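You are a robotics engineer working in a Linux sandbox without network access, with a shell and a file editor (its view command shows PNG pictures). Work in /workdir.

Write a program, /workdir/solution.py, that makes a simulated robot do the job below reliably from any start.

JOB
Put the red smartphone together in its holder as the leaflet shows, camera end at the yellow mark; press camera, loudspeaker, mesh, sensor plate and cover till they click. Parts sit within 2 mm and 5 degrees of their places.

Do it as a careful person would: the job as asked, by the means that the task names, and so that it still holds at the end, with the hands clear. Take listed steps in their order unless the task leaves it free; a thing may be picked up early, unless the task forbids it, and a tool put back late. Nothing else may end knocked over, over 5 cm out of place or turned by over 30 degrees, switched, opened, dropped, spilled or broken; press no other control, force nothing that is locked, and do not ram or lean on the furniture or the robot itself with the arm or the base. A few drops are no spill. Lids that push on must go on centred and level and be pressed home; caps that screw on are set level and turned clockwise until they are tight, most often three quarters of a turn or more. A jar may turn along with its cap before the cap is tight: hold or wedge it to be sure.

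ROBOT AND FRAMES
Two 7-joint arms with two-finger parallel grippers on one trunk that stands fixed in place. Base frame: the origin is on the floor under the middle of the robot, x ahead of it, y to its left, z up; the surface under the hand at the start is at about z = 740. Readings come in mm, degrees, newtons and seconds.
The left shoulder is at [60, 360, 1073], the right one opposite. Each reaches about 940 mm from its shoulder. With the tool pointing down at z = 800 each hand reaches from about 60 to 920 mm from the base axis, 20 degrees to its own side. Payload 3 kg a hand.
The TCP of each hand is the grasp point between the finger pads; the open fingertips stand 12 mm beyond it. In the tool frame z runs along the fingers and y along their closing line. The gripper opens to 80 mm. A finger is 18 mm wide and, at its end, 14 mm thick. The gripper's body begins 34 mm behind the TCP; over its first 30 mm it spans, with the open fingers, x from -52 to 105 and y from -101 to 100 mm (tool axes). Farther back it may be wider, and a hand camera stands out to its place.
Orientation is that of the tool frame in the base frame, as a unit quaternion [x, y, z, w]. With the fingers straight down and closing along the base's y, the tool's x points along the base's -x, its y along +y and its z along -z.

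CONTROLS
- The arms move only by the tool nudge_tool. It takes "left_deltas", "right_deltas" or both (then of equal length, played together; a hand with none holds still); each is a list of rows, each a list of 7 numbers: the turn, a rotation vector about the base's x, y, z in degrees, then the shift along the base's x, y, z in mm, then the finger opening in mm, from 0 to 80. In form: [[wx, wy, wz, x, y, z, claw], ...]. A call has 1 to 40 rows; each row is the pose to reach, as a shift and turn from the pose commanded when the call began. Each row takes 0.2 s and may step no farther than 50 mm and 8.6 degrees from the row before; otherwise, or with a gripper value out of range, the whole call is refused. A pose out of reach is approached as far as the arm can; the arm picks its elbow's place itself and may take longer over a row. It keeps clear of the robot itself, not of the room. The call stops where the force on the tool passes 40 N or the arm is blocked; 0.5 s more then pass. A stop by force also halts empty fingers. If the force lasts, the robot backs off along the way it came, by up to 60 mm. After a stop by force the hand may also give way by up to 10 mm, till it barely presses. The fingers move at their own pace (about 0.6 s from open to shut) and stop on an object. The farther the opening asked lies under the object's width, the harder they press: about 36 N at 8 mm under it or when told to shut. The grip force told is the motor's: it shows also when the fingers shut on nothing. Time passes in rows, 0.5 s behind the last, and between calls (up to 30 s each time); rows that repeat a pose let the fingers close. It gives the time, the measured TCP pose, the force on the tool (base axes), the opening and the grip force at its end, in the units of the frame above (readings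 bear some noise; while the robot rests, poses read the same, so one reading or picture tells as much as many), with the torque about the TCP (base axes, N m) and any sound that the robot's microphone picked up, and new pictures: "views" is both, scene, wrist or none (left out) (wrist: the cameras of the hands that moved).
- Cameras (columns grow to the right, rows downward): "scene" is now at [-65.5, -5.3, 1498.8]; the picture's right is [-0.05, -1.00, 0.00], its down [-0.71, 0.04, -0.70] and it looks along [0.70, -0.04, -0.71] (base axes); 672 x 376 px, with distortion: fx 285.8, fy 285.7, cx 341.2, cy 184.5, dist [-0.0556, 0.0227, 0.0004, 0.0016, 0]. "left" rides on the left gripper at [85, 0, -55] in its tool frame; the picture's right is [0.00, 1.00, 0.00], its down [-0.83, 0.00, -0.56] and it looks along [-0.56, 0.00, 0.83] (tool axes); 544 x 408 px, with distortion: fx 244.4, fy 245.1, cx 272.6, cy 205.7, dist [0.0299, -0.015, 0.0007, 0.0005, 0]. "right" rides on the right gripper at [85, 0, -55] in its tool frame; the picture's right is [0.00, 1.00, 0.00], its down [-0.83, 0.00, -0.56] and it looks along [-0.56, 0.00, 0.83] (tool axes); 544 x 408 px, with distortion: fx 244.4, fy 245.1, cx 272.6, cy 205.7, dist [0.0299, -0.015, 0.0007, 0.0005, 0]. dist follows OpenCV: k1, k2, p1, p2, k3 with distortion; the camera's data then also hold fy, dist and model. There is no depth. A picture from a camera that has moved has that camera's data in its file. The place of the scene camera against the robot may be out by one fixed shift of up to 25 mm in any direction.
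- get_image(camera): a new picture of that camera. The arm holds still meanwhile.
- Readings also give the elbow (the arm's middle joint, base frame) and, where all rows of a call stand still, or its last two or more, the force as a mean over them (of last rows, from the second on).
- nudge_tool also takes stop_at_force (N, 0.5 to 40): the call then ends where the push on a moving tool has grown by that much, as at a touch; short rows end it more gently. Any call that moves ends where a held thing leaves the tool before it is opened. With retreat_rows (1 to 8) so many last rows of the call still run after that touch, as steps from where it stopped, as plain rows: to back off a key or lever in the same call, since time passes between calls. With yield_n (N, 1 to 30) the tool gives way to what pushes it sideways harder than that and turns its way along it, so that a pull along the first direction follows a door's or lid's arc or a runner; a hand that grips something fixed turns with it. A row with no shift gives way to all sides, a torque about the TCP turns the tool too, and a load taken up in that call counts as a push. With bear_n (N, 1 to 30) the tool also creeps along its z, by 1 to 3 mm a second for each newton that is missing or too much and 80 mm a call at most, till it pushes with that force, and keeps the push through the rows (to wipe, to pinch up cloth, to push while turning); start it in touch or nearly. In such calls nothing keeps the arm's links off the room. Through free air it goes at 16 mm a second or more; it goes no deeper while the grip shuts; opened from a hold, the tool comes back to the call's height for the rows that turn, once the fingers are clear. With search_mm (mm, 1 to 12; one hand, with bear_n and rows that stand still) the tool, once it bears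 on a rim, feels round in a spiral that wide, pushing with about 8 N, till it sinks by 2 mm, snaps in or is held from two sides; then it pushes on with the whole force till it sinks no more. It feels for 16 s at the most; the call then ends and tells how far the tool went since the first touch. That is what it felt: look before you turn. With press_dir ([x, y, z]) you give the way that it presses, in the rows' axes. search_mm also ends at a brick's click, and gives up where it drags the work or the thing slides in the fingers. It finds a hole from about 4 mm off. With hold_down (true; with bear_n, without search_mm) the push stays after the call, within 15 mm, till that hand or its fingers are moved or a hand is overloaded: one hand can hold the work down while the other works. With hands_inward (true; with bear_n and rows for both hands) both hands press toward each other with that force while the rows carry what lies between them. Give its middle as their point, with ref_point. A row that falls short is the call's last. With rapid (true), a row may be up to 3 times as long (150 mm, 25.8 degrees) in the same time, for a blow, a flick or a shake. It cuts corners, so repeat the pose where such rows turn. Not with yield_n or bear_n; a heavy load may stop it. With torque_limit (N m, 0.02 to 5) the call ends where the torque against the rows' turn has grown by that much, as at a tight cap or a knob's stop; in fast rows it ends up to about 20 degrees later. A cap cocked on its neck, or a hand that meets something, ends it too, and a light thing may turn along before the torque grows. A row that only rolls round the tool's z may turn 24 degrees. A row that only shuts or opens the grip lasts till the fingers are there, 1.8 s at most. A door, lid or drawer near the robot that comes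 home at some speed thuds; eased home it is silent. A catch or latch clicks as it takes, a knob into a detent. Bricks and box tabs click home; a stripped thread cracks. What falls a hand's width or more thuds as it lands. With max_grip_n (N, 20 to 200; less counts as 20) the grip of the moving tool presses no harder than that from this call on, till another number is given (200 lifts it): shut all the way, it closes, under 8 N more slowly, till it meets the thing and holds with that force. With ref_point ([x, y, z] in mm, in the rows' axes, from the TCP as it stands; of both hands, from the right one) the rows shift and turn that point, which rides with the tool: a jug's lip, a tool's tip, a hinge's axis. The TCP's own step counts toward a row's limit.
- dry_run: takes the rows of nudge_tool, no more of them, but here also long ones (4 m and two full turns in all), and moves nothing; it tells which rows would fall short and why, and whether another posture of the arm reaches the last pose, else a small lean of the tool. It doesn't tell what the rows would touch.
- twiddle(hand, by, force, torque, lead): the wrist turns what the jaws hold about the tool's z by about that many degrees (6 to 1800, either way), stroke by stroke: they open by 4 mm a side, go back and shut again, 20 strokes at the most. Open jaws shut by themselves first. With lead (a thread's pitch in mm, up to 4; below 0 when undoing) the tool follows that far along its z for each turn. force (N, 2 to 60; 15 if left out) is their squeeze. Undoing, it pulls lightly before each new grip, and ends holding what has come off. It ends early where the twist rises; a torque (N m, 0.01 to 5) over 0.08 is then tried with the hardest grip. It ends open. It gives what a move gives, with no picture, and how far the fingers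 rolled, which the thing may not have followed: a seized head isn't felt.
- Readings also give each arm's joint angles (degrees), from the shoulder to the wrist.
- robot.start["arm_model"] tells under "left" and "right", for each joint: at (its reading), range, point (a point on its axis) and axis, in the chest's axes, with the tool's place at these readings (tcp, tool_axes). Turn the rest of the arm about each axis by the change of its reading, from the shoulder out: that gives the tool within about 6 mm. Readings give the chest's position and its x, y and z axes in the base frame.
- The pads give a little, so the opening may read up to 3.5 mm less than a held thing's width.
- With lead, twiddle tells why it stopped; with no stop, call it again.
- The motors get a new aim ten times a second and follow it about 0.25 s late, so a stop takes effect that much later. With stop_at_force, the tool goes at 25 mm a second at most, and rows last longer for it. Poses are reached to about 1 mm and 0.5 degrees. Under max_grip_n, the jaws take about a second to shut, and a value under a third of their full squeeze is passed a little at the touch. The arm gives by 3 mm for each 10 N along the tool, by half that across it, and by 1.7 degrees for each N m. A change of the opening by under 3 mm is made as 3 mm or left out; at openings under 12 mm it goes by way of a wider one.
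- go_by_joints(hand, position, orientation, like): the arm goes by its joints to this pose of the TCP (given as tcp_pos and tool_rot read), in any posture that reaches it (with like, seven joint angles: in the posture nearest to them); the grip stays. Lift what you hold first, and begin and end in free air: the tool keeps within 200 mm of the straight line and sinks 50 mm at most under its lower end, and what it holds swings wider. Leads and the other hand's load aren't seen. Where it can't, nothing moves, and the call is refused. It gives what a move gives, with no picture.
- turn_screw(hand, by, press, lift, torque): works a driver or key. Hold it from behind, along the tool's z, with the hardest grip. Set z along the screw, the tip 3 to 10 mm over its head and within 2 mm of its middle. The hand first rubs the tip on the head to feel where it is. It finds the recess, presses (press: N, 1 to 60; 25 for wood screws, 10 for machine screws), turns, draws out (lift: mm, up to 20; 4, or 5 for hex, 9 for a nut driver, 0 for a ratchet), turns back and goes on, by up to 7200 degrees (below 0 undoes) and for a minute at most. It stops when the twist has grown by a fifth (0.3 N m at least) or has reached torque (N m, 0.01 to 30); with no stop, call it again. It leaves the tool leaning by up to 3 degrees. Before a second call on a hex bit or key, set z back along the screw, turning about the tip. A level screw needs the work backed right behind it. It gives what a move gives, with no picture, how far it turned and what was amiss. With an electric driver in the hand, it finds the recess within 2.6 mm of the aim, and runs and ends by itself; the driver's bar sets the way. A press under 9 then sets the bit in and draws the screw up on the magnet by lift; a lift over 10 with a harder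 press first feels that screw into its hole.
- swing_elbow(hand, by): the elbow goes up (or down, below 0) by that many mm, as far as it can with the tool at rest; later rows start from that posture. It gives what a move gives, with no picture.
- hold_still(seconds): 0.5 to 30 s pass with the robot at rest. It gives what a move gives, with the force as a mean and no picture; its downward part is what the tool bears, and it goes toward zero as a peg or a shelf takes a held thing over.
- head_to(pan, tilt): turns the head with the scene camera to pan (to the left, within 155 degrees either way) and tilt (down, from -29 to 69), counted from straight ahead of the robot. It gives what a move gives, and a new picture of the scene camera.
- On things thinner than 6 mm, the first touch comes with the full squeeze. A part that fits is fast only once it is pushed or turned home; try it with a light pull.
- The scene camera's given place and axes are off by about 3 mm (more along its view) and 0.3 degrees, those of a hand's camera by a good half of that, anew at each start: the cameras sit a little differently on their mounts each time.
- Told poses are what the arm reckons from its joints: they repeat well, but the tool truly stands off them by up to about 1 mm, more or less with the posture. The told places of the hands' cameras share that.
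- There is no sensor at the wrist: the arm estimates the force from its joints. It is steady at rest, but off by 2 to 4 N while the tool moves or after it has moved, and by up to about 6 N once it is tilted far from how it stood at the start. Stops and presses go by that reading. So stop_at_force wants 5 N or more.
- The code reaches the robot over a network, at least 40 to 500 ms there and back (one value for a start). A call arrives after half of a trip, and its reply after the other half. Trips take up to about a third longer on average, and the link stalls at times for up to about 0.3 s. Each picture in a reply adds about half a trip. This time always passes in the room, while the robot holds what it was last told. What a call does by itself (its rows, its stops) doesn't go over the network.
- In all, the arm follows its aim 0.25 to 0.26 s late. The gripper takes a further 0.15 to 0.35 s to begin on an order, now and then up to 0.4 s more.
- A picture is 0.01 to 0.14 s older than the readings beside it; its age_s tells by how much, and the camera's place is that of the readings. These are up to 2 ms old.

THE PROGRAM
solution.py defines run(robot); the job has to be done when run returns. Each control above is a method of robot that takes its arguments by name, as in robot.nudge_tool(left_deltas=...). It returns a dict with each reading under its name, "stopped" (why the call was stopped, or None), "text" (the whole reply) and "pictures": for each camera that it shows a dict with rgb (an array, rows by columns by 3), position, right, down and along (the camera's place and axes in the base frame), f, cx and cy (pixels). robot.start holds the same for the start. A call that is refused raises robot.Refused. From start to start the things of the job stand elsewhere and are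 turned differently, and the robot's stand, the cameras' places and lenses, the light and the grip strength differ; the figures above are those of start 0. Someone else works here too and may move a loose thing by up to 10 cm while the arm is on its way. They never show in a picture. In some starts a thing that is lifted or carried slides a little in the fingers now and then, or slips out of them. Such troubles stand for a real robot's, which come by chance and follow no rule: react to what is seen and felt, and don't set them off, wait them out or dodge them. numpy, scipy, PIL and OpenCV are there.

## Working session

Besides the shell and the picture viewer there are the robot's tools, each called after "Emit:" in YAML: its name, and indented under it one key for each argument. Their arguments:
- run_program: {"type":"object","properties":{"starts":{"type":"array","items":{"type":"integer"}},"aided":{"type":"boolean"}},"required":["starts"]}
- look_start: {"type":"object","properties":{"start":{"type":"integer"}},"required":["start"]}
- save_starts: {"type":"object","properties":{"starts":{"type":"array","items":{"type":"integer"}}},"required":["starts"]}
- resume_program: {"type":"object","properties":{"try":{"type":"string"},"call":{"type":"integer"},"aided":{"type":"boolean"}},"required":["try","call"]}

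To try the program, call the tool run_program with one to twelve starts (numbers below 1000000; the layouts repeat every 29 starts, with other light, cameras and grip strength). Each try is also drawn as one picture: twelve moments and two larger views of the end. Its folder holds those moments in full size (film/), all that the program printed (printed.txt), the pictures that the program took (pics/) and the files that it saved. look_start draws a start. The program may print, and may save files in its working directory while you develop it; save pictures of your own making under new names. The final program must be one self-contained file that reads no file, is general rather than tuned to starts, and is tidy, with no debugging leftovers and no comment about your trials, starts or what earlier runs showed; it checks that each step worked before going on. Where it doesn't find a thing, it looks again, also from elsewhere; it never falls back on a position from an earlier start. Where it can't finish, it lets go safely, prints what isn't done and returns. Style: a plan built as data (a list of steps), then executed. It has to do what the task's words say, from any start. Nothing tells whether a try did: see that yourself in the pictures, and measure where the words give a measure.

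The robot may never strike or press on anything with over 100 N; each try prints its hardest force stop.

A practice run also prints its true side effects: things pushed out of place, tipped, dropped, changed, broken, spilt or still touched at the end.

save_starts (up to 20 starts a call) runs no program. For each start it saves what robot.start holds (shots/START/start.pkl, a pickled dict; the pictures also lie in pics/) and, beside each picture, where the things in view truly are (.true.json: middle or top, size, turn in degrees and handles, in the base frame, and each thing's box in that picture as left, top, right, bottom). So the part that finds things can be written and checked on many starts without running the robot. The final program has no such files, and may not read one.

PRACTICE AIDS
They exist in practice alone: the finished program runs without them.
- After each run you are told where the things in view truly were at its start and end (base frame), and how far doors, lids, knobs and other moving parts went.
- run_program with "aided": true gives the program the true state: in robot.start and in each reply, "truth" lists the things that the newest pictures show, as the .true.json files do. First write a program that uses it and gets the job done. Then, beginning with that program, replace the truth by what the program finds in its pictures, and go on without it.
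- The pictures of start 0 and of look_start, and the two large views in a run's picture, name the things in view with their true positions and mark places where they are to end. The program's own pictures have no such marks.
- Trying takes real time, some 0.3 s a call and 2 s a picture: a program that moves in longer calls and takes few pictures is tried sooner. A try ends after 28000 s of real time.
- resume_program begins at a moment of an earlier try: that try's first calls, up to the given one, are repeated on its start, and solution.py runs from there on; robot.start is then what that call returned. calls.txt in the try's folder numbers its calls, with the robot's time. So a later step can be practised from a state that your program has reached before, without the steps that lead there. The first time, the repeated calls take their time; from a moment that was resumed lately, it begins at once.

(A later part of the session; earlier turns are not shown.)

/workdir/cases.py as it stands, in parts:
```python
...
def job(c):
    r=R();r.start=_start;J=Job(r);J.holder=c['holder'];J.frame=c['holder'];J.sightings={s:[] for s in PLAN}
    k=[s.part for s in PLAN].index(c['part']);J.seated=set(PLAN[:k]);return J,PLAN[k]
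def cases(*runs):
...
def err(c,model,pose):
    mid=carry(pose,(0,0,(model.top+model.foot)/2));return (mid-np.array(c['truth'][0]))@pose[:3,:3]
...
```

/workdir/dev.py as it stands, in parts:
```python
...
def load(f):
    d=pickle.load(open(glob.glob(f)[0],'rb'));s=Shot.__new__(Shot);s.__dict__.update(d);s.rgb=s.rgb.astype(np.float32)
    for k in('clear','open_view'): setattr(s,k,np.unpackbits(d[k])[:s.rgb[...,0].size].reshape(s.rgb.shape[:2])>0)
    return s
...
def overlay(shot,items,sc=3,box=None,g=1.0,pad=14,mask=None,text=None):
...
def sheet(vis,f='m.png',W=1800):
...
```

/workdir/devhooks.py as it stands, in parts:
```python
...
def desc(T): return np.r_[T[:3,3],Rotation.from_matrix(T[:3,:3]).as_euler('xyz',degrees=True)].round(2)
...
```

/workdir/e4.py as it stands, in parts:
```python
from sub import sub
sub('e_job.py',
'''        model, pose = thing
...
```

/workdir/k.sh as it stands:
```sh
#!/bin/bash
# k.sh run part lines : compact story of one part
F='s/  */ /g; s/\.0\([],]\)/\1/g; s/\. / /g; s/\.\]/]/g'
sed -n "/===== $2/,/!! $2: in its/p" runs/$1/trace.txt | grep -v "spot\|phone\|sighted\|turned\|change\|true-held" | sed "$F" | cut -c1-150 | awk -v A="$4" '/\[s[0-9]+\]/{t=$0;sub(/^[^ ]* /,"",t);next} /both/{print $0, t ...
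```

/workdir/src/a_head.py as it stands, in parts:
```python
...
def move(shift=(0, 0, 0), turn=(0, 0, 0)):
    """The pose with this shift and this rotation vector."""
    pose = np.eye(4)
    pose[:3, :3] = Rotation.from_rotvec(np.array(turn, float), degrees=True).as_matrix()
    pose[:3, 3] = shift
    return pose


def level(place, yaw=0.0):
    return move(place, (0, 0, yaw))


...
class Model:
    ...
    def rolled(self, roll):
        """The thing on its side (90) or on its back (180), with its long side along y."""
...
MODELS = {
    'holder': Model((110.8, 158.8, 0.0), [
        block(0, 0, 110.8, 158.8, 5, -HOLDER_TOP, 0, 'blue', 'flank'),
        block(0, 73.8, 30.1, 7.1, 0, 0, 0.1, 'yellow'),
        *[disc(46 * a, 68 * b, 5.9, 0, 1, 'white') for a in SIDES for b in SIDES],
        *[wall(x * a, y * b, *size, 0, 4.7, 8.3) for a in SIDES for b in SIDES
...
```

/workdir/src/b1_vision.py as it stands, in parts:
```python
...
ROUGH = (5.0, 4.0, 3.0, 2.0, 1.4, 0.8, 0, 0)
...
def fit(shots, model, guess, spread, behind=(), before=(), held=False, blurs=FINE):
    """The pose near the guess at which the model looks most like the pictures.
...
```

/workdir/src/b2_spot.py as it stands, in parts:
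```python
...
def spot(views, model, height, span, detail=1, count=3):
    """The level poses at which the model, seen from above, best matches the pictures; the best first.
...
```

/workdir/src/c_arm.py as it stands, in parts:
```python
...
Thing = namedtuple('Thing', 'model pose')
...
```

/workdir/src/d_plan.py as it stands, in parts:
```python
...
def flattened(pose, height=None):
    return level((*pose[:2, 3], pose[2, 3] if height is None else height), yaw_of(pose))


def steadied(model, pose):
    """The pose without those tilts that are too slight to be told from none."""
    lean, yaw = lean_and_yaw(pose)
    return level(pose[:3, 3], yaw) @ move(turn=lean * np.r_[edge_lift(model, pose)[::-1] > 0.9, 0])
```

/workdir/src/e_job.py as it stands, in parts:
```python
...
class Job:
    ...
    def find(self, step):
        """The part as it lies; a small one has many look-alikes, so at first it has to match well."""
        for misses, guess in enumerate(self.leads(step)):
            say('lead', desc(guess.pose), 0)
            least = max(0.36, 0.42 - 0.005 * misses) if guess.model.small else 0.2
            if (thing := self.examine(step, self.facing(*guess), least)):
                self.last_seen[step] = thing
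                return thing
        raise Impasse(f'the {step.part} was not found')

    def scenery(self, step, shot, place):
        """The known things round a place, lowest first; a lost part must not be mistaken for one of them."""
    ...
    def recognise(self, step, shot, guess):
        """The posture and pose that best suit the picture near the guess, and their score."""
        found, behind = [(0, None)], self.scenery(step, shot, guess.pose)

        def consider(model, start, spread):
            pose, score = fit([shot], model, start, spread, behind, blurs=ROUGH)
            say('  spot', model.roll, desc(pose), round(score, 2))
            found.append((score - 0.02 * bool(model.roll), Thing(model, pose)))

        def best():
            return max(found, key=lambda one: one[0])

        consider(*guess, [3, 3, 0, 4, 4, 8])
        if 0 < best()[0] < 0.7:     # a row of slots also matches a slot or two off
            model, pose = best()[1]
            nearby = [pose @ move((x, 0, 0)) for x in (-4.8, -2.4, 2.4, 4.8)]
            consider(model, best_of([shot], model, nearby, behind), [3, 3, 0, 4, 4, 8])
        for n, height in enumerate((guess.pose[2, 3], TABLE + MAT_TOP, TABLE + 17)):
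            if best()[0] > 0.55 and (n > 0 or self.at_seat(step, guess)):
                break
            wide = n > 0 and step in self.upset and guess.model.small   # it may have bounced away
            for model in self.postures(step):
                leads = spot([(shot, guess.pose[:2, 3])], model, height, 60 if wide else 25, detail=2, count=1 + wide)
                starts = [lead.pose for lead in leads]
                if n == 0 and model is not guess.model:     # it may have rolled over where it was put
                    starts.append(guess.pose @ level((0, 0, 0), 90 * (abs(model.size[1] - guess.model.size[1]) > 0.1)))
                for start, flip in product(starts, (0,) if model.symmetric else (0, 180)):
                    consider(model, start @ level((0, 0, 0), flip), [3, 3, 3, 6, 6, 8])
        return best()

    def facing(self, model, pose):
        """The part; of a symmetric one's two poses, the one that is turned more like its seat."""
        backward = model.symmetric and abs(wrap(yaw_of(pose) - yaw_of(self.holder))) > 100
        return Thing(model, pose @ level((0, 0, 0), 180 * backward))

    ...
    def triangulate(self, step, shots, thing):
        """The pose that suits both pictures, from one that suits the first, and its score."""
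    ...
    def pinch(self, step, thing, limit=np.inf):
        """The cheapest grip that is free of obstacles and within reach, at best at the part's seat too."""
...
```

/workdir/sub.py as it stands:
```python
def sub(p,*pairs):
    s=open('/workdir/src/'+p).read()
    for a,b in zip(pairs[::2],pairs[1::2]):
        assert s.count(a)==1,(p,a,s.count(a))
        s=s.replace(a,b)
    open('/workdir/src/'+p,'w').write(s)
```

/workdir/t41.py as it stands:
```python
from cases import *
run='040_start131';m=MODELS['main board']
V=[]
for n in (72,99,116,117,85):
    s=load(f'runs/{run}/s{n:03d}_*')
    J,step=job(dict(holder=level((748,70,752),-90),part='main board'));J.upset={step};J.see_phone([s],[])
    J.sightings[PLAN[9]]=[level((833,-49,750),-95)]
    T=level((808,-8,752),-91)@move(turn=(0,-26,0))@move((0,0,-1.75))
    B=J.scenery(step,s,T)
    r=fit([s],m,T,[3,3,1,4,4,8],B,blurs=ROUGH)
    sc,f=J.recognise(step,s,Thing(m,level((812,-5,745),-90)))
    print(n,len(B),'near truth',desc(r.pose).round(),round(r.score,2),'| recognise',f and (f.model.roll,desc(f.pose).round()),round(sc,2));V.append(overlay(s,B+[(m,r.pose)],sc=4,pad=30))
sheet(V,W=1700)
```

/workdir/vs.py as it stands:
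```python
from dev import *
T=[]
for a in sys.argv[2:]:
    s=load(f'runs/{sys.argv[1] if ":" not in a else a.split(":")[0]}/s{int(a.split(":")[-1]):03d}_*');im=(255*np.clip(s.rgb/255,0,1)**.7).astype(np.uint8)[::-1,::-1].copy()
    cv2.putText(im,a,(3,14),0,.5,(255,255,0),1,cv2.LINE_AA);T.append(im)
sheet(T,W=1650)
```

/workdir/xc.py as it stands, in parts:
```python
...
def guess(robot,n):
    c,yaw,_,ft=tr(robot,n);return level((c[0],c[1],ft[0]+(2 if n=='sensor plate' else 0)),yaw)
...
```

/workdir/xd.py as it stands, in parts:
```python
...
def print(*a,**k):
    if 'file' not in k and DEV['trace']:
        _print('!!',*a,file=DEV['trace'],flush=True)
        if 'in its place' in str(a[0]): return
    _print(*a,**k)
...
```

View /workdir/m.png

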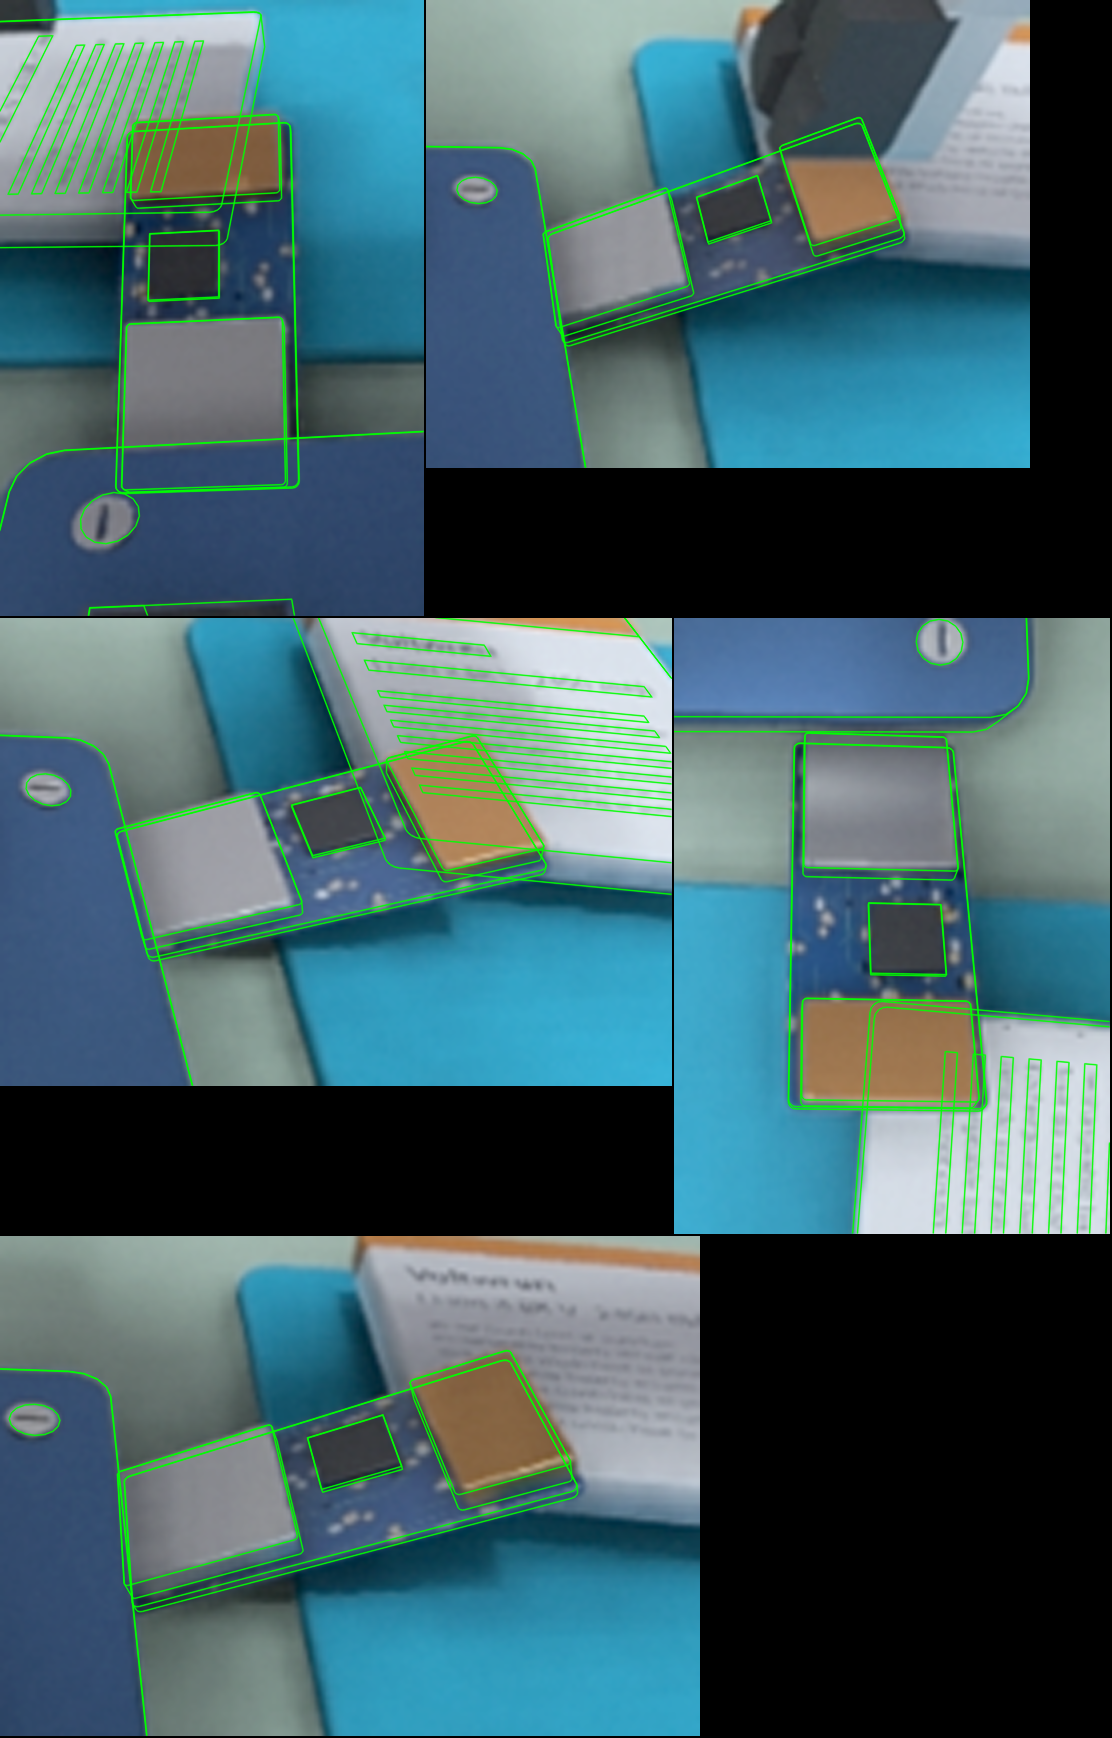

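```bash
cd /workdir && python - <<'E'
from sub import sub
sub('e_job.py',
"""                    consider(model, start @ level((0, 0, 0), flip), [3, 3, 3, 6, 6, 8])
        return best()
""","""                    consider(model, start @ level((0, 0, 0), flip), [3, 3, 3, 6, 6, 8])
        if step in self.upset and best()[0] < 0.55:     # it may lean on something
            upright = sorted((one for one in found[1:] if not one[1].model.roll), key=lambda one: -one[0])
            for (_, (model, pose)), lean in product(upright[:2], ((22, 0), (-22, 0), (0, 22), (0, -22))):
                consider(model, flattened(pose) @ move(turn=(*lean, 0)), [3, 3, 3, 8, 8, 8])
        return best()
""",
"least = max(0.36, 0.42 - 0.005 * misses) if guess.model.small else 0.2",
"least = max(0.28, 0.42 - 0.005 * misses) if guess.model.small else 0.2")
E
cat >> t41.py <<'E'
S=[load(f'runs/{run}/s{n:03d}_*') for n in (72,99,116,117,85)]
for a,b in ((3,2),(0,2),(2,3),(0,1)):
    sc,f=J.recognise(step,S[a],Thing(m,level((812,-5,745),-90)))
    sc2,g=J.triangulate(step,[S[a],S[b]],f);print(round(sc,2),round(sc2,2),g.model.roll,desc(g.pose))
    J.arm=J.arms[0];gr=J.pinch(step,Thing(g.model,steadied(*g)));print(gr and (gr.arm.side,desc(gr.tips),gr.opening,gr.hinge))
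E
python t41.py
```

```text
72 9 near truth [809. -11. 749.   0. -28. -91.] 0.4 | recognise (0, array([809., -11., 749.,   0., -28., -91.])) 0.4
99 8 near truth [812. -12. 748.   7. -30. -93.] 0.32 | recognise (0, array([815., -13., 746.,   7., -29., -92.])) 0.31
116 9 near truth [812. -13. 747.   3. -25. -90.] 0.34 | recognise (0, array([813., -14., 746.,   3., -26., -90.])) 0.32
117 9 near truth [808. -10. 750.  -1. -26. -91.] 0.53 | recognise (0, array([808., -10., 749.,  -1., -25., -91.])) 0.53
85 8 near truth [810. -11. 749.   3. -27. -93.] 0.21 | recognise (0, array([811., -11., 748.,   4., -28., -93.])) 0.21
0.53 0.48 0 [808.2   -9.64 750.57  -0.5  -25.95 -91.15]
('left', array([807.59, -32.14, 763.49,  -4.44,  35.93,  87.88]), 36, None)
0.4 0.42 0 [808.46 -10.05 750.4    0.06 -26.29 -91.16]
('left', array([807.91, -32.48, 763.54,  -4.45,  36.26,  87.99]), 36, None)
0.32 0.47 0 [808.2   -9.66 750.56  -0.56 -25.9  -91.11]
('left', array([807.61, -32.17, 763.48,  -4.44,  35.87,  87.91]), 36, None)
0.4 0.46 0 [808.34  -9.54 750.96  -1.29 -26.   -91.14]
('left', array([807.6 , -31.86, 763.15,  -6.66,  35.94,  87.28]), 36, None)
```

```bash
cd /workdir && cat > t42.py <<'E'
from cases import *
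C=cases('03','040');print(len(C))
for c in C:
    m=MODELS[c['part']];m=m.rolled(c['roll']) if c['roll'] else m;e=err(c,m,c['pose'])
    if not m.small: continue
    false=np.abs(e).max()>8
    if (false and c['score']>0.2) or (not false and c['score']<0.42): print('FALSE' if false else 'true ',c['run'],c['part'],c['above'],c['roll'],e.round(),'above',c['seen'][2],'both',c['score'],c['truth'][0],c['truth'][2])
E
python t42.py
```

```text
1062
true  030_start64 main board 85 0 [ 0. -0.  0.] above 0.48 both 0.38 [849.0, -241.0, 752.0] 0
true  030_start67 earpiece 40 90 [-1. -0. -0.] above 0.39 both 0.25 [626.0, -29.0, 746.0] 90
FALSE 030_start67 earpiece 76 90 [ 48.  11. -12.] above 0.13 both 0.26 [626.0, -29.0, 746.0] 90
FALSE 030_start67 earpiece 89 90 [ 439. -128.  152.] above 0.22 both 0.24 [626.0, -29.0, 746.0] 90
FALSE 030_start67 earpiece 117 90 [ 44. -16.  16.] above 0.19 both 0.32 [626.0, -29.0, 746.0] 90
true  030_start72 sensor plate 96 0 [ 1. -0.  1.] above 0.81 both 0.26 [791.0, -153.0, 745.0] 0
true  030_start72 sensor plate 107 0 [ 1. -0.  1.] above 0.77 both 0.38 [791.0, -153.0, 745.0] 0
true  030_start72 sensor plate 110 0 [ 1. -0.  1.] above 0.79 both 0.24 [791.0, -153.0, 745.0] 0
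true  030_start72 sensor plate 113 0 [ 1. -0.  2.] above 0.81 both 0.29 [791.0, -153.0, 745.0] 0
true  030_start72 sensor plate 128 0 [ 1. -0.  2.] above 0.83 both 0.26 [791.0, -153.0, 745.0] 0
true  030_start72 sensor plate 131 0 [ 1. -0.  1.] above 0.8 both 0.25 [791.0, -153.0, 745.0] 0
true  032_start107 motor 86 0 [-1. -1. -3.] above 0.49 both 0.16 [800.0, 52.0, 759.0] 13
true  032_start107 motor 101 0 [-2.  1.  0.] above 0.58 both 0.35 [800.0, 51.0, 759.0] 13
true  032_start107 motor 116 0 [-1. -1.  0.] above 0.59 both 0.38 [800.0, 51.0, 759.0] 12
FALSE 033_start102 mesh 97 180 [-21. -10.  20.] above 0.1 both 0.48 [682.0, 66.0, 754.0] 0
FALSE 034_start101 mesh 66 180 [ 21.  -8. -20.] above 0.13 both 0.36 [696.0, -41.0, 762.0] 0
FALSE 035_start108 main board 89 0 [26.  1.  4.] above 0.52 both 0.4 [788.0, -54.0, 750.0] 12
true  035_start108 main board 99 0 [ 1. -1.  1.] above 0.57 both 0.35 [788.0, -54.0, 750.0] 12
true  035_start108 main board 101 0 [ 0. -1.  0.] above 0.56 both 0.38 [788.0, -54.0, 750.0] 12
true  035_start112 main board 164 0 [-0.  1.  1.] above 0.41 both 0.41 [781.0, -86.0, 754.0] 15
true  035_start115 mesh 67 90 [ 0.  1. -0.] above 0.21 both 0.36 [662.0, -35.0, 762.0] 0
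true  037_start135 earpiece 65 90 [-1.  0. -1.] above 0.39 both 0.4 [572.0, -60.0, 746.0] 90
FALSE 037_start143 mesh 122 90 [-309.   28.  -46.] above 0.56 both 0.55 [694.0, -44.0, 762.0] 90
FALSE 037_start143 mesh 126 90 [-305.   -0.   68.] above 0.67 both 0.45 [694.0, -44.0, 762.0] 90
FALSE 037_start143 mesh 130 90 [-305.  -12.   60.] above 0.71 both 0.41 [694.0, -44.0, 762.0] 90
FALSE 037_start143 mesh 147 90 [187. 230.  16.] above 0.39 both 0.22 [694.0, -44.0, 762.0] 90
FALSE 037_start143 mesh 166 180 [  7. -39. -11.] above 0.06 both 0.32 [694.0, -44.0, 762.0] 90
FALSE 037_start143 mesh 170 90 [-327.  165.   74.] above 0.72 both 0.54 [694.0, -44.0, 762.0] 90
FALSE 037_start143 mesh 172 90 [ 322. -163.  131.] above 0.59 both 0.48 [694.0, -44.0, 762.0] 90
FALSE 037_start143 mesh 174 90 [ 329. -153.  117.] above 0.62 both 0.5 [694.0, -44.0, 762.0] 90
FALSE 037_start143 mesh 176 90 [-336.  165.   38.] above 0.66 both 0.68 [694.0, -44.0, 762.0] 90
FALSE 037_start143 mesh 219 90 [-326.  159.   63.] above 0.68 both 0.58 [694.0, -44.0, 762.0] 90
FALSE 037_start143 mesh 239 90 [159. 250. -82.] above 0.3 both 0.31 [694.0, -44.0, 762.0] 90
FALSE 037_start143 mesh 244 90 [ -6. 319. -34.] above 0.33 both 0.29 [694.0, -44.0, 762.0] 90
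FALSE 037_start143 mesh 257 90 [335. -56.  71.] above 0.73 both 0.35 [694.0, -44.0, 762.0] 90
FALSE 037_start143 mesh 269 180 [-192. -190.  -65.] above 0.39 both 0.34 [694.0, -44.0, 762.0] 90
FALSE 037_start143 mesh 283 180 [-104.  371.  -83.] above 0.36 both 0.33 [694.0, -44.0, 762.0] 90
FALSE 037_start143 mesh 287 90 [  26. -317.  -55.] above 0.53 both 0.5 [694.0, -44.0, 762.0] 90
FALSE 037_start143 mesh 324 180 [ -13. -332.  -26.] above 0.24 both 0.35 [694.0, -44.0, 762.0] 90
FALSE 037_start152 camera 60 90 [361. 125.  77.] above 0.48 both 0.39 [751.0, -105.0, 746.0] 90
FALSE 037_start152 camera 119 90 [361. 222.  69.] above 0.28 both 0.28 [751.0, -105.0, 746.0] 90
FALSE 040_start152 earpiece 106 90 [52. 11. -7.] above 0.27 both 0.24 [622.0, -30.0, 746.0] 90
FALSE 040_start152 earpiece 109 90 [-49.  14.  12.] above 0.18 both 0.23 [622.0, -30.0, 746.0] 90
FALSE 040_start152 earpiece 115 90 [ 47. -16.  16.] above 0.41 both 0.37 [622.0, -30.0, 746.0] 90
FALSE 040_start152 earpiece 119 90 [ 47. -15.  16.] above 0.24 both 0.22 [622.0, -30.0, 746.0] 90
```

```bash
cd /workdir && ./k.sh 037_start143 mesh 60 | cut -c1-140; python vs.py 037_start143 122 176 287 037_start152:60 040_start152:115 040_start152:106
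```

```text
#224 ===== mesh real 435
#226 both 0 [ 583.74 -152.72 752.02 8.33 -1.75 -92.76] 0.74 lift [0.3 0.42] [s091] ([583, -152, 751], -92, 0, [750, 753])
#228 at grip right [ -3 0 1.2 0 0 180 ] 0 20 0 [ 0.4 0.07 -0.28 -0.32 -0.17 -0.04]
#229 gap 1.9
#229 held [-0.03 -0.11 -0.03 0 -1.92 -0 ] -0.48
#231 held [-0.06 0.01 0.07 0 -3.4 -0 ] -0.37
#233 DROP at [693.9, -42.1, 774.9]
#233 placed stopped in row 0: the held thing left the tool [ 0.17 -0.28 0.31 0 -0.28 0.34]
#272 both 90 [711.81 269.43 753.81 7.51 6.84 -87 ] 0.55 lift [0.18 1.3 ] [s123] ([694, -44, 762], -90, 90, [759, 765])
#275 at grip left [ 0 -0 0.3 0 0 180 ] 0 34 0 [-0.61 0 0.09 0.47 -0.17 -0.14]
#276 gap 0.0
!! mesh: the fingers closed to 0.0 mm on it; trying again
#283 both 90 [699.96 268.15 766.8 -4.65 -11.05 -90.17] 0.45 lift [0.29 0.8 ] [s127] ([694, -44, 762], -90, 90, [759, 765])
#286 at grip left [ 0 0 0.3 0 0 180 ] 0 34 0 [-0.14 0.12 0.3 0.41 -0.08 0.03]
#287 gap 0.0
!! mesh: the fingers closed to 0.0 mm on it; trying again
#294 both 90 [689.73 266.82 765.67 -7.83 -10.14 -90.04] 0.41 lift [0.26 1.34] [s131] ([694, -44, 762], -90, 90, [759, 765])
#313 both 90 [ 493.54 -261.97 742.57 -8.98 -1.14 176.76] 0.22 lift [0.03 1.56] [s148] ([694, -44, 762], -90, 90, [759, 765])
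#330 both 90 [777.41 366.52 746.65 5.92 3.17 94.35] 0.18 lift [0.08 1.03] [s163] ([694, -44, 762], -90, 90, [759, 765])
#334 both 180 [ 682.7 -4.37 754.26 -6.5 -5.53 -174.74] 0.32 lift [0.28 1.13] [s167] ([694, -44, 762], -90, 90, [759, 765])
#338 both 90 [850.15 294.54 751.35 4.57 -16.25 -89.55] 0.54 lift [0.42 0.77] [s171] ([694, -44, 762], -90, 90, [759, 765])
#340 at grip left [ 0 0 0.76 0 -5 -0 ] 0 34 0 [-0.37 -0.32 0 0.2 -0.14 -0.21]
#341 gap 0.0
!! mesh: the fingers closed to 0.0 mm on it; trying again
#345 both 90 [856.63 302.67 758.15 -0.05 22.4 90.09] 0.48 lift [0.57 0.01] [s173] ([694, -44, 762], -90, 90, [759, 765])
#347 at grip left [ 0 0 1.22 0 -10 180 ] 10 37 0 [-0.35 0.26 0.05 0.12 -0.16 -0.17]
#348 gap 0.0
!! mesh: the fingers closed to 0.0 mm on it; trying again
#352 both 90 [845.05 304.91 763.01 -0.57 19.27 90.09] 0.5 lift [0.49 0.09] [s175] ([694, -44, 762], -90, 90, [759, 765])
#354 at grip left [ 0 -0 0.3 0 0 180 ] 0 34 0 [ 0.01 -0.04 -0.19 0.08 -0.08 -0.46]
#355 gap 0.0
!! mesh: the fingers closed to 0.0 mm on it; trying again
#359 both 90 [847.09 299.35 753.74 6.56 -10.56 -88.84] 0.68 lift [0.27 1.12] [s177] ([694, -44, 762], -90, 90, [759, 765])
#362 at grip left [ 0 0 0.3 0 0 180 ] 0 34 0 [ 0.21 0.01 -0.04 0.08 -0 -0.27]
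#363 gap 0.0
!! mesh: the fingers closed to 0.0 mm on it; trying again
#369 both 90 [ 814.07 303.54 744.86 -2.35 -1.93 -170.91] -0.04 lift [0.05 0.41] [s181] ([694, -44, 762], -90, 90, [759, 765])
#381 both 0 [683.24 -54.21 755.59 3.64 -18.84 88.94] -0.02 lift [3.23 0.17] [s192] ([694, -44, 762], -90, 90, [759, 765])
#403 both 180 [746.19 291.66 742.09 4.88 16.04 1.82] -0.01 lift [0.8 0.82] [s212] ([694, -44, 762], -90, 90, [759, 765])
#408 both 90 [ 697.68 -16.29 734.43 -4.22 12.66 -175.95] -0.04 lift [0.33 0.72] [s216] ([694, -44, 762], -90, 90, [759, 765])
#413 both 90 [835.75 295.6 753.51 10.38 -16.52 -89.3 ] 0.58 lift [0.43 1.73] [s220] ([694, -44, 762], -90, 90, [759, 765])
#416 at grip left [ 0 0 0.3 0 0 180 ] 0 34 0 [ 0.1 -0.34 -0.25 0.13 -0.03 -0.07]
#417 gap 0.0
!! mesh: the fingers closed to 0.0 mm on it; trying again
#432 both 180 [683.86 -54.68 754.97 12.25 1.27 0.11] 0.06 lift [0.06 2.12] [s232] ([694, -44, 762], -90, 90, [759, 765])
#442 both 90 [ 514.14 -293.24 739.97 10.23 -6.17 176.13] 0.31 lift [0.16 1.77] [s240] ([694, -44, 762], -90, 90, [759, 765])
#449 both 90 [ 692.08 -365.33 751.51 4.77 -3.2 178.72] 0.29 lift [0.08 0.83] [s245] ([694, -44, 762], -90, 90, [759, 765])
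#464 both 90 [750.78 297.32 762.31 0.05 11.44 89.96] 0.35 lift [0.3 0.01] [s258] ([694, -44, 762], -90, 90, [759, 765])
#469 both 90 [689.14 -18.03 752.27 3.01 -28.49 1.75] 0.07 lift [0.72 0.46] [s262] ([694, -44, 762], -90, 90, [759, 765])
#473 both 90 [824.43 305.59 762.46 20.09 -8.02 -85.33] 0.03 lift [0.21 3.4 ] [s265] ([694, -44, 762], -90, 90, [759, 765])
#480 both 180 [ 934.93 -182.14 768.97 -1.36 19.97 106.63] 0.34 lift [0.99 0.22] [s270] ([694, -44, 762], -90, 90, [759, 765])
#498 both 180 [659.33 349.15 760.52 15.05 -8.82 -10.34] 0.33 lift [0.44 2.57] [s284] ([694, -44, 762], -90, 90, [759, 765])
#505 both 90 [ 713.7 -366.51 749.11 -7.98 -1.78 -1.18] 0.5 lift [0.05 1.39] [s288] ([694, -44, 762], -90, 90, [759, 765])
#508 at grip right [ 0 0 0.3 0 0 180 ] 0 34 0 [ 0.04 -0.4 0.25 -0.17 0.17 0.41]
#509 gap 0.0
!! mesh: the fingers closed to 0.0 mm on it; trying again
#530 both 90 [ 666.67 -533.63 749.54 2.94 -1.89 179.97] 0.18 lift [0.05 0.51] [s303] ([694, -44, 762], -90, 90, [759, 765])
!! mesh: the right arm fell short; trying again
#554 both 180 [688.26 -61.89 755.48 11.08 11.94 89.13] 0.15 lift [0.6 1.88] [s319] ([694, -44, 762], -90, 90, [759, 765])
#562 both 180 [ 691.27 -376.78 748.93 -2.51 -2.63 1.6 ] 0.35 lift [0.13 0.44] [s325] ([694, -44, 762], -90, 90, [759, 765])
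```

View /workdir/m.png

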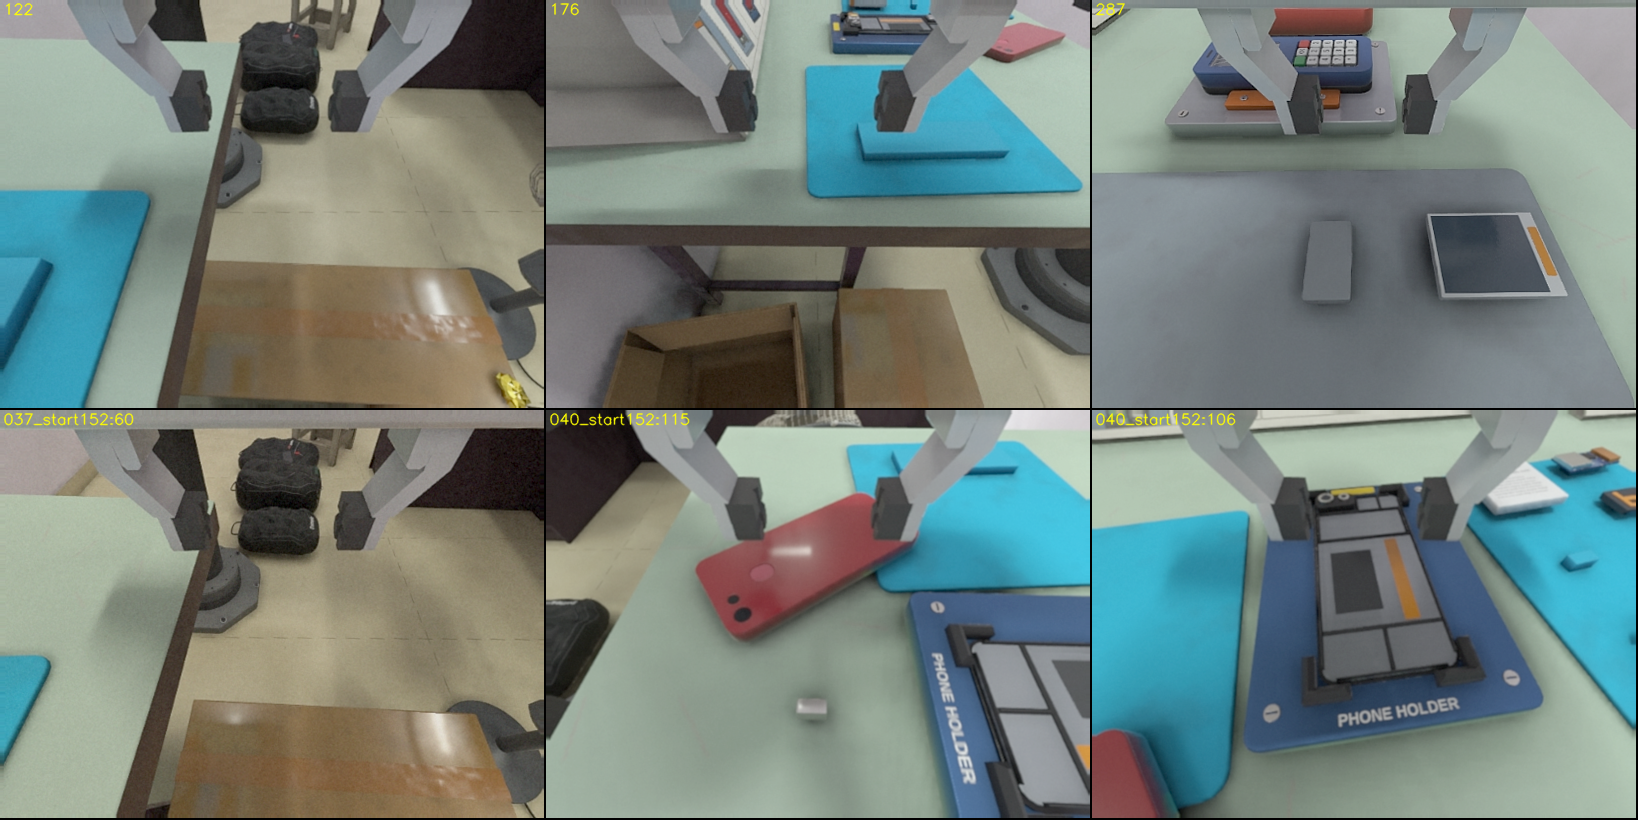

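```bash
cd /workdir && ./k.sh 040_start152 earpiece 70 1 | cut -c1-130
```

```text
#160 ===== earpiece real 456
#161 above right 0 [ 682.37 -240.06 749.71 1.93 -4.9 100.59] 0.8 [s074] ([683, -241, 752], -79, 0, [750, 755])
#162 both 0 [ 682.54 -240.2 749.33 0.28 -1.02 100.39] 0.9 lift [0.1 0.03] [s075] ([683, -241, 752], -79, 0, [750, 755])
#165 at grip right [ 0 0 2.2 0 0 180 ] 0 27 6 [ 0.65 0.01 0.03 -0.18 -0.15 -0.16]
#166 gap 11.9
#166 held [-0 -0.01 0.76 0 0.25 0 ] 0.9
#168 DROP at [788.2, -55.2, 787.1]
!! earpiece: the right arm stopped in row 0: the held thing left the tool; trying again
#171 above right 90 [ 755.98 -93.94 739.2 12.01 1.98 -172.62] 0.58 [s077] ([757, -92, 746], -87, 90, [740, 753])
#172 above right 90 [757.84 -92.06 733.33 -3.01 1.46 2.43] 0.49 [s078] ([757, -92, 746], -87, 90, [740, 753])
#174 above right 90 [ 754.59 -89.24 736.51 -15.08 -1.71 -179.08] 0.59 [s079] ([757, -92, 746], -87, 90, [740, 753])
#175 both 90 [ 756.44 -92.43 740.51 1.2 1.65 -175.79] 0.51 lift [0.07 0.13] [s080] ([757, -92, 746], -87, 90, [740, 753])
#183 at grip right [ -0 8.4 1.5 0 0 -90 ] 0 19 None [ 0.17 -0.09 -0.49 -0.08 0.08 -0.02]
#184 gap 4.4
#185 aside [622.37 -29.94 740.06 0 0 -90.12]
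#190 above right 90 [673.08 -46.68 736.97 -5.24 13.19 -4.61] 0.31 [s081] ([622, -30, 746], 1, 90, [740, 753])
#201 above right 90 [672.85 -46.87 737.54 -5.39 13.29 -4.86] 0.33 [s090] ([622, -30, 746], 1, 90, [740, 753])
#202 above right None None 0 [s091] ([622, -30, 746], 1, 90, [740, 753])
#203 above right 90 [672.55 -39.68 735.05 15.91 -5.11 -6.91] 0.27 [s092] ([622, -30, 746], 1, 90, [740, 753])
#204 above right 90 [679.98 -21.24 747.2 -2.2 22.98 177.81] 0.27 [s093] ([622, -30, 746], 1, 90, [740, 753])
#205 above right None None 0 [s094] ([622, -30, 746], 1, 90, [740, 753])
#207 above right None None 0 [s095] ([622, -30, 746], 1, 90, [740, 753])
#209 above right 180 [800.21 -36.51 750.15 12.11 8.33 -91.15] 0.15 [s096] ([622, -30, 746], 1, 90, [740, 753])
#220 above right 90 [676.56 -18.72 741.84 -10.03 13.17 171.26] 0.33 [s105] ([622, -30, 746], 1, 90, [740, 753])
#221 above right 90 [ 676.53 -47.68 733.3 -4.85 8.85 -178.7 ] 0.27 [s106] ([622, -30, 746], 1, 90, [740, 753])
#222 both 90 [675.12 -19.81 740.94 2.62 -7.85 -1.86] 0.24 lift [0.34 0.29] [s107] ([622, -30, 746], 1, 90, [740, 753])
#223 above right 90 [671.83 -46.48 738.63 -4.4 14.18 -4.02] 0.33 [s108] ([622, -30, 746], 1, 90, [740, 753])
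#224 above right 90 [672.16 -15.5 739.79 20.84 6.38 -0.47] 0.18 [s109] ([622, -30, 746], 1, 90, [740, 753])
#225 both 90 [670.6 -46.93 740.96 5.41 -14.8 175.59] 0.23 lift [0.64 0.58] [s110] ([622, -30, 746], 1, 90, [740, 753])
#226 above right None None 0 [s111] ([622, -30, 746], 1, 90, [740, 753])
#227 above right 90 [663.78 -14.11 749.11 0.01 19.74 -0.66] 0.29 [s112] ([622, -30, 746], 1, 90, [740, 753])
#228 above right 90 [621.68 -30.72 737.09 -11.74 7.6 86.09] 0.32 [s113] ([622, -30, 746], 1, 90, [740, 753])
#230 above left 90 [624.02 -29.62 731.7 9.26 11.36 -87.24] 0.35 [s114] ([622, -30, 746], 1, 90, [740, 753])
#232 above right 90 [671.89 -46.1 738.01 0.48 15.53 0.03] 0.41 [s115] ([622, -30, 746], 1, 90, [740, 753])
#233 both 90 [669.84 -46.26 741.57 0.44 17.84 0.23] 0.37 lift [0.77 0.05] [s116] ([622, -30, 746], 1, 90, [740, 753])
#233 stroke right [-12.97 0.9 0 ] [ 6.74 -0.04 17.06 0 40 179.66]
#236 stroked None [ 5.66 0.53 -7.59 0.32 0.13 -0.06]
#240 above right 90 [674.77 -46.98 736.46 -3.4 8.82 -2.79] 0.43 [s117] ([622, -30, 746], 1, 90, [740, 753])
#241 above right 90 [671.72 -46.36 734.84 -2.23 16.43 -1.21] 0.37 [s118] ([622, -30, 746], 1, 90, [740, 753])
#243 above right 90 [677.78 -17.25 740.58 -15.37 22.88 170.27] 0.24 [s119] ([622, -30, 746], 1, 90, [740, 753])
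#244 both 90 [669.65 -47.02 741.95 -7.63 18.78 -4.24] 0.22 lift [0.8 0.8] [s120] ([622, -30, 746], 1, 90, [740, 753])
#255 above left 90 [675.69 16.63 741.7 29.6 6.97 58.28] 0.32 [s129] ([622, -30, 746], 1, 90, [740, 753])
#257 above right 90 [672.58 -46.62 738.2 -3.7 13.76 -3.28] 0.32 [s130] ([622, -30, 746], 1, 90, [740, 753])
#258 above right None None 0 [s131] ([622, -30, 746], 1, 90, [740, 753])
#259 above right 90 [673.32 -42.93 739.32 -10.62 1.84 177.37] 0.21 [s132] ([622, -30, 746], 1, 90, [740, 753])
#260 above right 90 [671.53 -44.23 734.7 -5.78 -5.15 179.91] 0.34 [s133] ([622, -30, 746], 1, 90, [740, 753])
#261 above right 90 [672.05 -46.89 734.18 -2.69 16.33 -1.17] 0.43 [s134] ([622, -30, 746], 1, 90, [740, 753])
#263 above right 90 [619.77 -31.59 737.83 -5.43 12.14 84.52] 0.62 [s135] ([622, -30, 746], 1, 90, [740, 753])
#264 both 90 [620.28 -31.76 738.63 -5.65 12.27 85.59] 0.57 lift [0.53 0.62] [s136] ([622, -30, 746], 1, 90, [740, 753])
#269 at grip left [ 0 0 1.5 0 0 180 ] 0 27 0 [-0.21 0.24 -0.27 0.33 -0.15 0 ]
#270 gap 10.8
#271 aside [621.94 -30.05 740.2 0 0 89.76]
#276 above left 0 [622.54 -36.86 744.24 0.2 -13.94 1.24] 0.61 [s137] ([621, -39, 742], 1, 0, [740, 745])
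#279 above right 0 [620.71 -38.74 740.04 -6.47 -2.23 1.03] 0.78 [s138] ([621, -39, 742], 1, 0, [740, 745])
#280 both 0 [620.23 -38.17 739.03 0.86 -0.2 -0.32] 0.86 lift [0.02 0.1 ] [s139] ([621, -39, 742], 1, 0, [740, 745])
#282 at grip right [ 0 0 2.2 0 0 180 ] 0 27 4 [ 0.32 -0.23 -0.17 -0 0.23 0.14]
#283 gap 11.9
#283 held [-0 0.03 0.05 -0 -0.17 0 ] 0.77
#285 held [-0 -0.08 0.02 0 1.08 0 ] 0.8
#290 placed None [ 0.29 -0.03 0.17 0.06 0.35 -0.23]
#293 above right 0 [799.5 -37.46 754.79 2.97 0.47 -90.88] 0.85 [s142] ([800, -37, 758], -90, 0, [755, 760])
#294 both 0 [799.41 -37.39 754.86 1.65 1.43 -90.56] 0.87 lift [0.14 0.18] [s143] ([800, -37, 758], -90, 0, [755, 760])
#294 SITS? [ 0.18 0.32 0.13 1.66 1.42 -0.45] proud 0.46
!! earpiece: in its place
```

```bash
cd /workdir && cat > t43.py <<'E'
from cases import *
run='040_start152';m=MODELS['earpiece'].rolled(90)
V=[]
for n in (81,90,113,114,115,135,136):
    s=load(f'runs/{run}/s{n:03d}_*')
    J,step=job(dict(holder=level((748,-30,752),-90),part='earpiece'));J.upset={step}
    T=level((622,-30,740),91)
    B=J.scenery(step,s,T)
    r=max((fit([s],m,T@level((0,0,0),f),[3,3,1,4,4,8],B,blurs=ROUGH) for f in (0,180)),key=lambda r:r.score)
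    sc,f=J.recognise(step,s,Thing(m,level((622,-30,739),0)))
    L=spot([(s,(622,-30))],m,739,25,detail=2,count=1)[0]
    print(n,len(B),'near truth',desc(r.pose).round(),round(r.score,2),'| recognise',f and (f.model.roll,desc(f.pose).round()),round(sc,2),'spot',desc(L.pose).round(),round(L.score,2));V.append(overlay(s,[(m,r.pose)],sc=4,pad=25));V.append(overlay(s,[(m,r.pose)],sc=4,pad=25)[...,[0,0,2]])
sheet(V[::2],W=1700)
E
python t43.py; sed -n '/^#185 /,/^#190 *above/p' runs/040_start152/trace.txt | cut -c1-120 | head -50
```

```text
81 0 near truth [623. -32. 739. -12.  11.  85.] 0.32 | recognise (90, array([673., -47., 736.,  -5.,  13.,  -4.])) 0.32 spot [621. -30. 739.   0.   0.  85.] 0.62
90 0 near truth [622. -32. 735.  -2.  17.  88.] 0.25 | recognise (90, array([673., -47., 737.,  -4.,  13.,  -4.])) 0.33 spot [622. -30. 739.   0.   0.  85.] 0.61
113 0 near truth [622. -31. 737. -11.   7.  86.] 0.36 | recognise (90, array([682.,  11., 742., -32.,  -6.,  11.])) 0.48 spot [620. -30. 739.   0.   0.  85.] 0.61
114 0 near truth [625. -29. 737.  13.   7. -87.] 0.39 | recognise (90, array([624., -30., 732.,  10.,  11., -87.])) 0.35 spot [622. -30. 739.   0.   0.  85.] 0.48
115 0 near truth [623. -32. 736. -11.  12.  85.] 0.42 | recognise (90, array([672., -46., 738.,   0.,  16.,  -0.])) 0.41 spot [622. -30. 739.   0.   0.  85.] 0.56
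135 0 near truth [620. -30. 737.  -5.   6.  86.] 0.66 | recognise (90, array([616., -30., 734.,  -3.,   9.,  85.])) 0.64 spot [620. -30. 739.   0.   0.  90.] 0.78
136 0 near truth [621. -30. 739.   5.  -1. -92.] 0.6 | recognise (90, array([620., -30., 738.,   5.,  -1., -93.])) 0.58 spot [620. -30. 739.   0.   0.  90.] 0.81
#185   aside [622.37 -29.94 740.06   0.     0.   -90.12]
#189 lead [622.04 -29.75 739.75   0.     0.   -89.77] 0
#190    [s081] ([622.0, -30.0, 746.0], 1.0, 90, [740.0, 753.0])
#190   spot 90 [623.36 -32.61 740.09  13.11 -13.29 -96.62] 0.19
#190   spot 90 [623.17 -34.35 740.32  13.53 -21.79 -98.07] 0.15
#190   spot 0 [598.92  -5.21 751.47 -12.64 -11.46   2.72] -3.31
#190   spot 0 [621.77 -33.63 761.47   3.71   7.05 -91.25] -1.69
#190   spot 180 [621.15 -28.35 729.62   9.58  25.69 107.9 ] -0.21
#190   spot 180 [621.27 -28.97 730.28   0.07 -26.08 -90.37] -0.07
#190   spot 90 [623.23 -31.98 738.53 -11.77  12.02  84.17] 0.31
#190   spot 90 [623.67 -34.51 744.49  16.91 -17.32 -99.57] 0.14
#190   spot 0 [659.47 -40.04 756.68   8.37 -18.41 172.57] -0.27
#190   spot 0 [ 658.6   -28.13  758.31   -1.05  -22.23 -179.  ] -0.44
#190   spot 180 [675.94 -45.45 737.09   2.98  14.84   1.93] 0.19
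#190   spot 180 [620.83 -28.23 730.31  -0.74  25.96  74.64] -0.16
#190   spot 90 [623.38 -32.07 739.12 -12.73  11.77  83.91] 0.31
#190   spot 90 [623.62 -33.32 743.19  15.41 -13.   -98.18] 0.17
#190   spot 90 [673.08 -46.68 736.97  -5.24  13.19  -4.61] 0.33
#190   spot 90 [668.83 -47.95 742.89  13.71 -15.73 167.94] 0.27
#190   spot 0 [654.54 -31.91 765.25  13.99  15.53  10.58] -0.34
#190   spot 0 [669.12 -44.51 768.22   6.21 -26.57 164.25] -0.22
#190   spot 180 [611.49  16.21 768.51  -4.63  24.68  83.66] 0.13
#190   spot 180 [646.59   0.41 766.44 -14.97  14.67  51.39] -3.17
#190   spot 90 [611.17  13.19 765.42   2.39   4.59  96.77] 0.15
#190   spot 90 [613.99   5.61 771.44  10.6   -9.39 -99.63] -0.14
#190   spot 90 [655.02 -45.35 762.7    3.23  28.77   3.56] 0.27
#190   spot 90 [ 655.18  -45.4   762.48   -2.58  -28.57 -177.15] 0.22
#190   above right 90 [673.08 -46.68 736.97  -5.24  13.19  -4.61] 0.31
```

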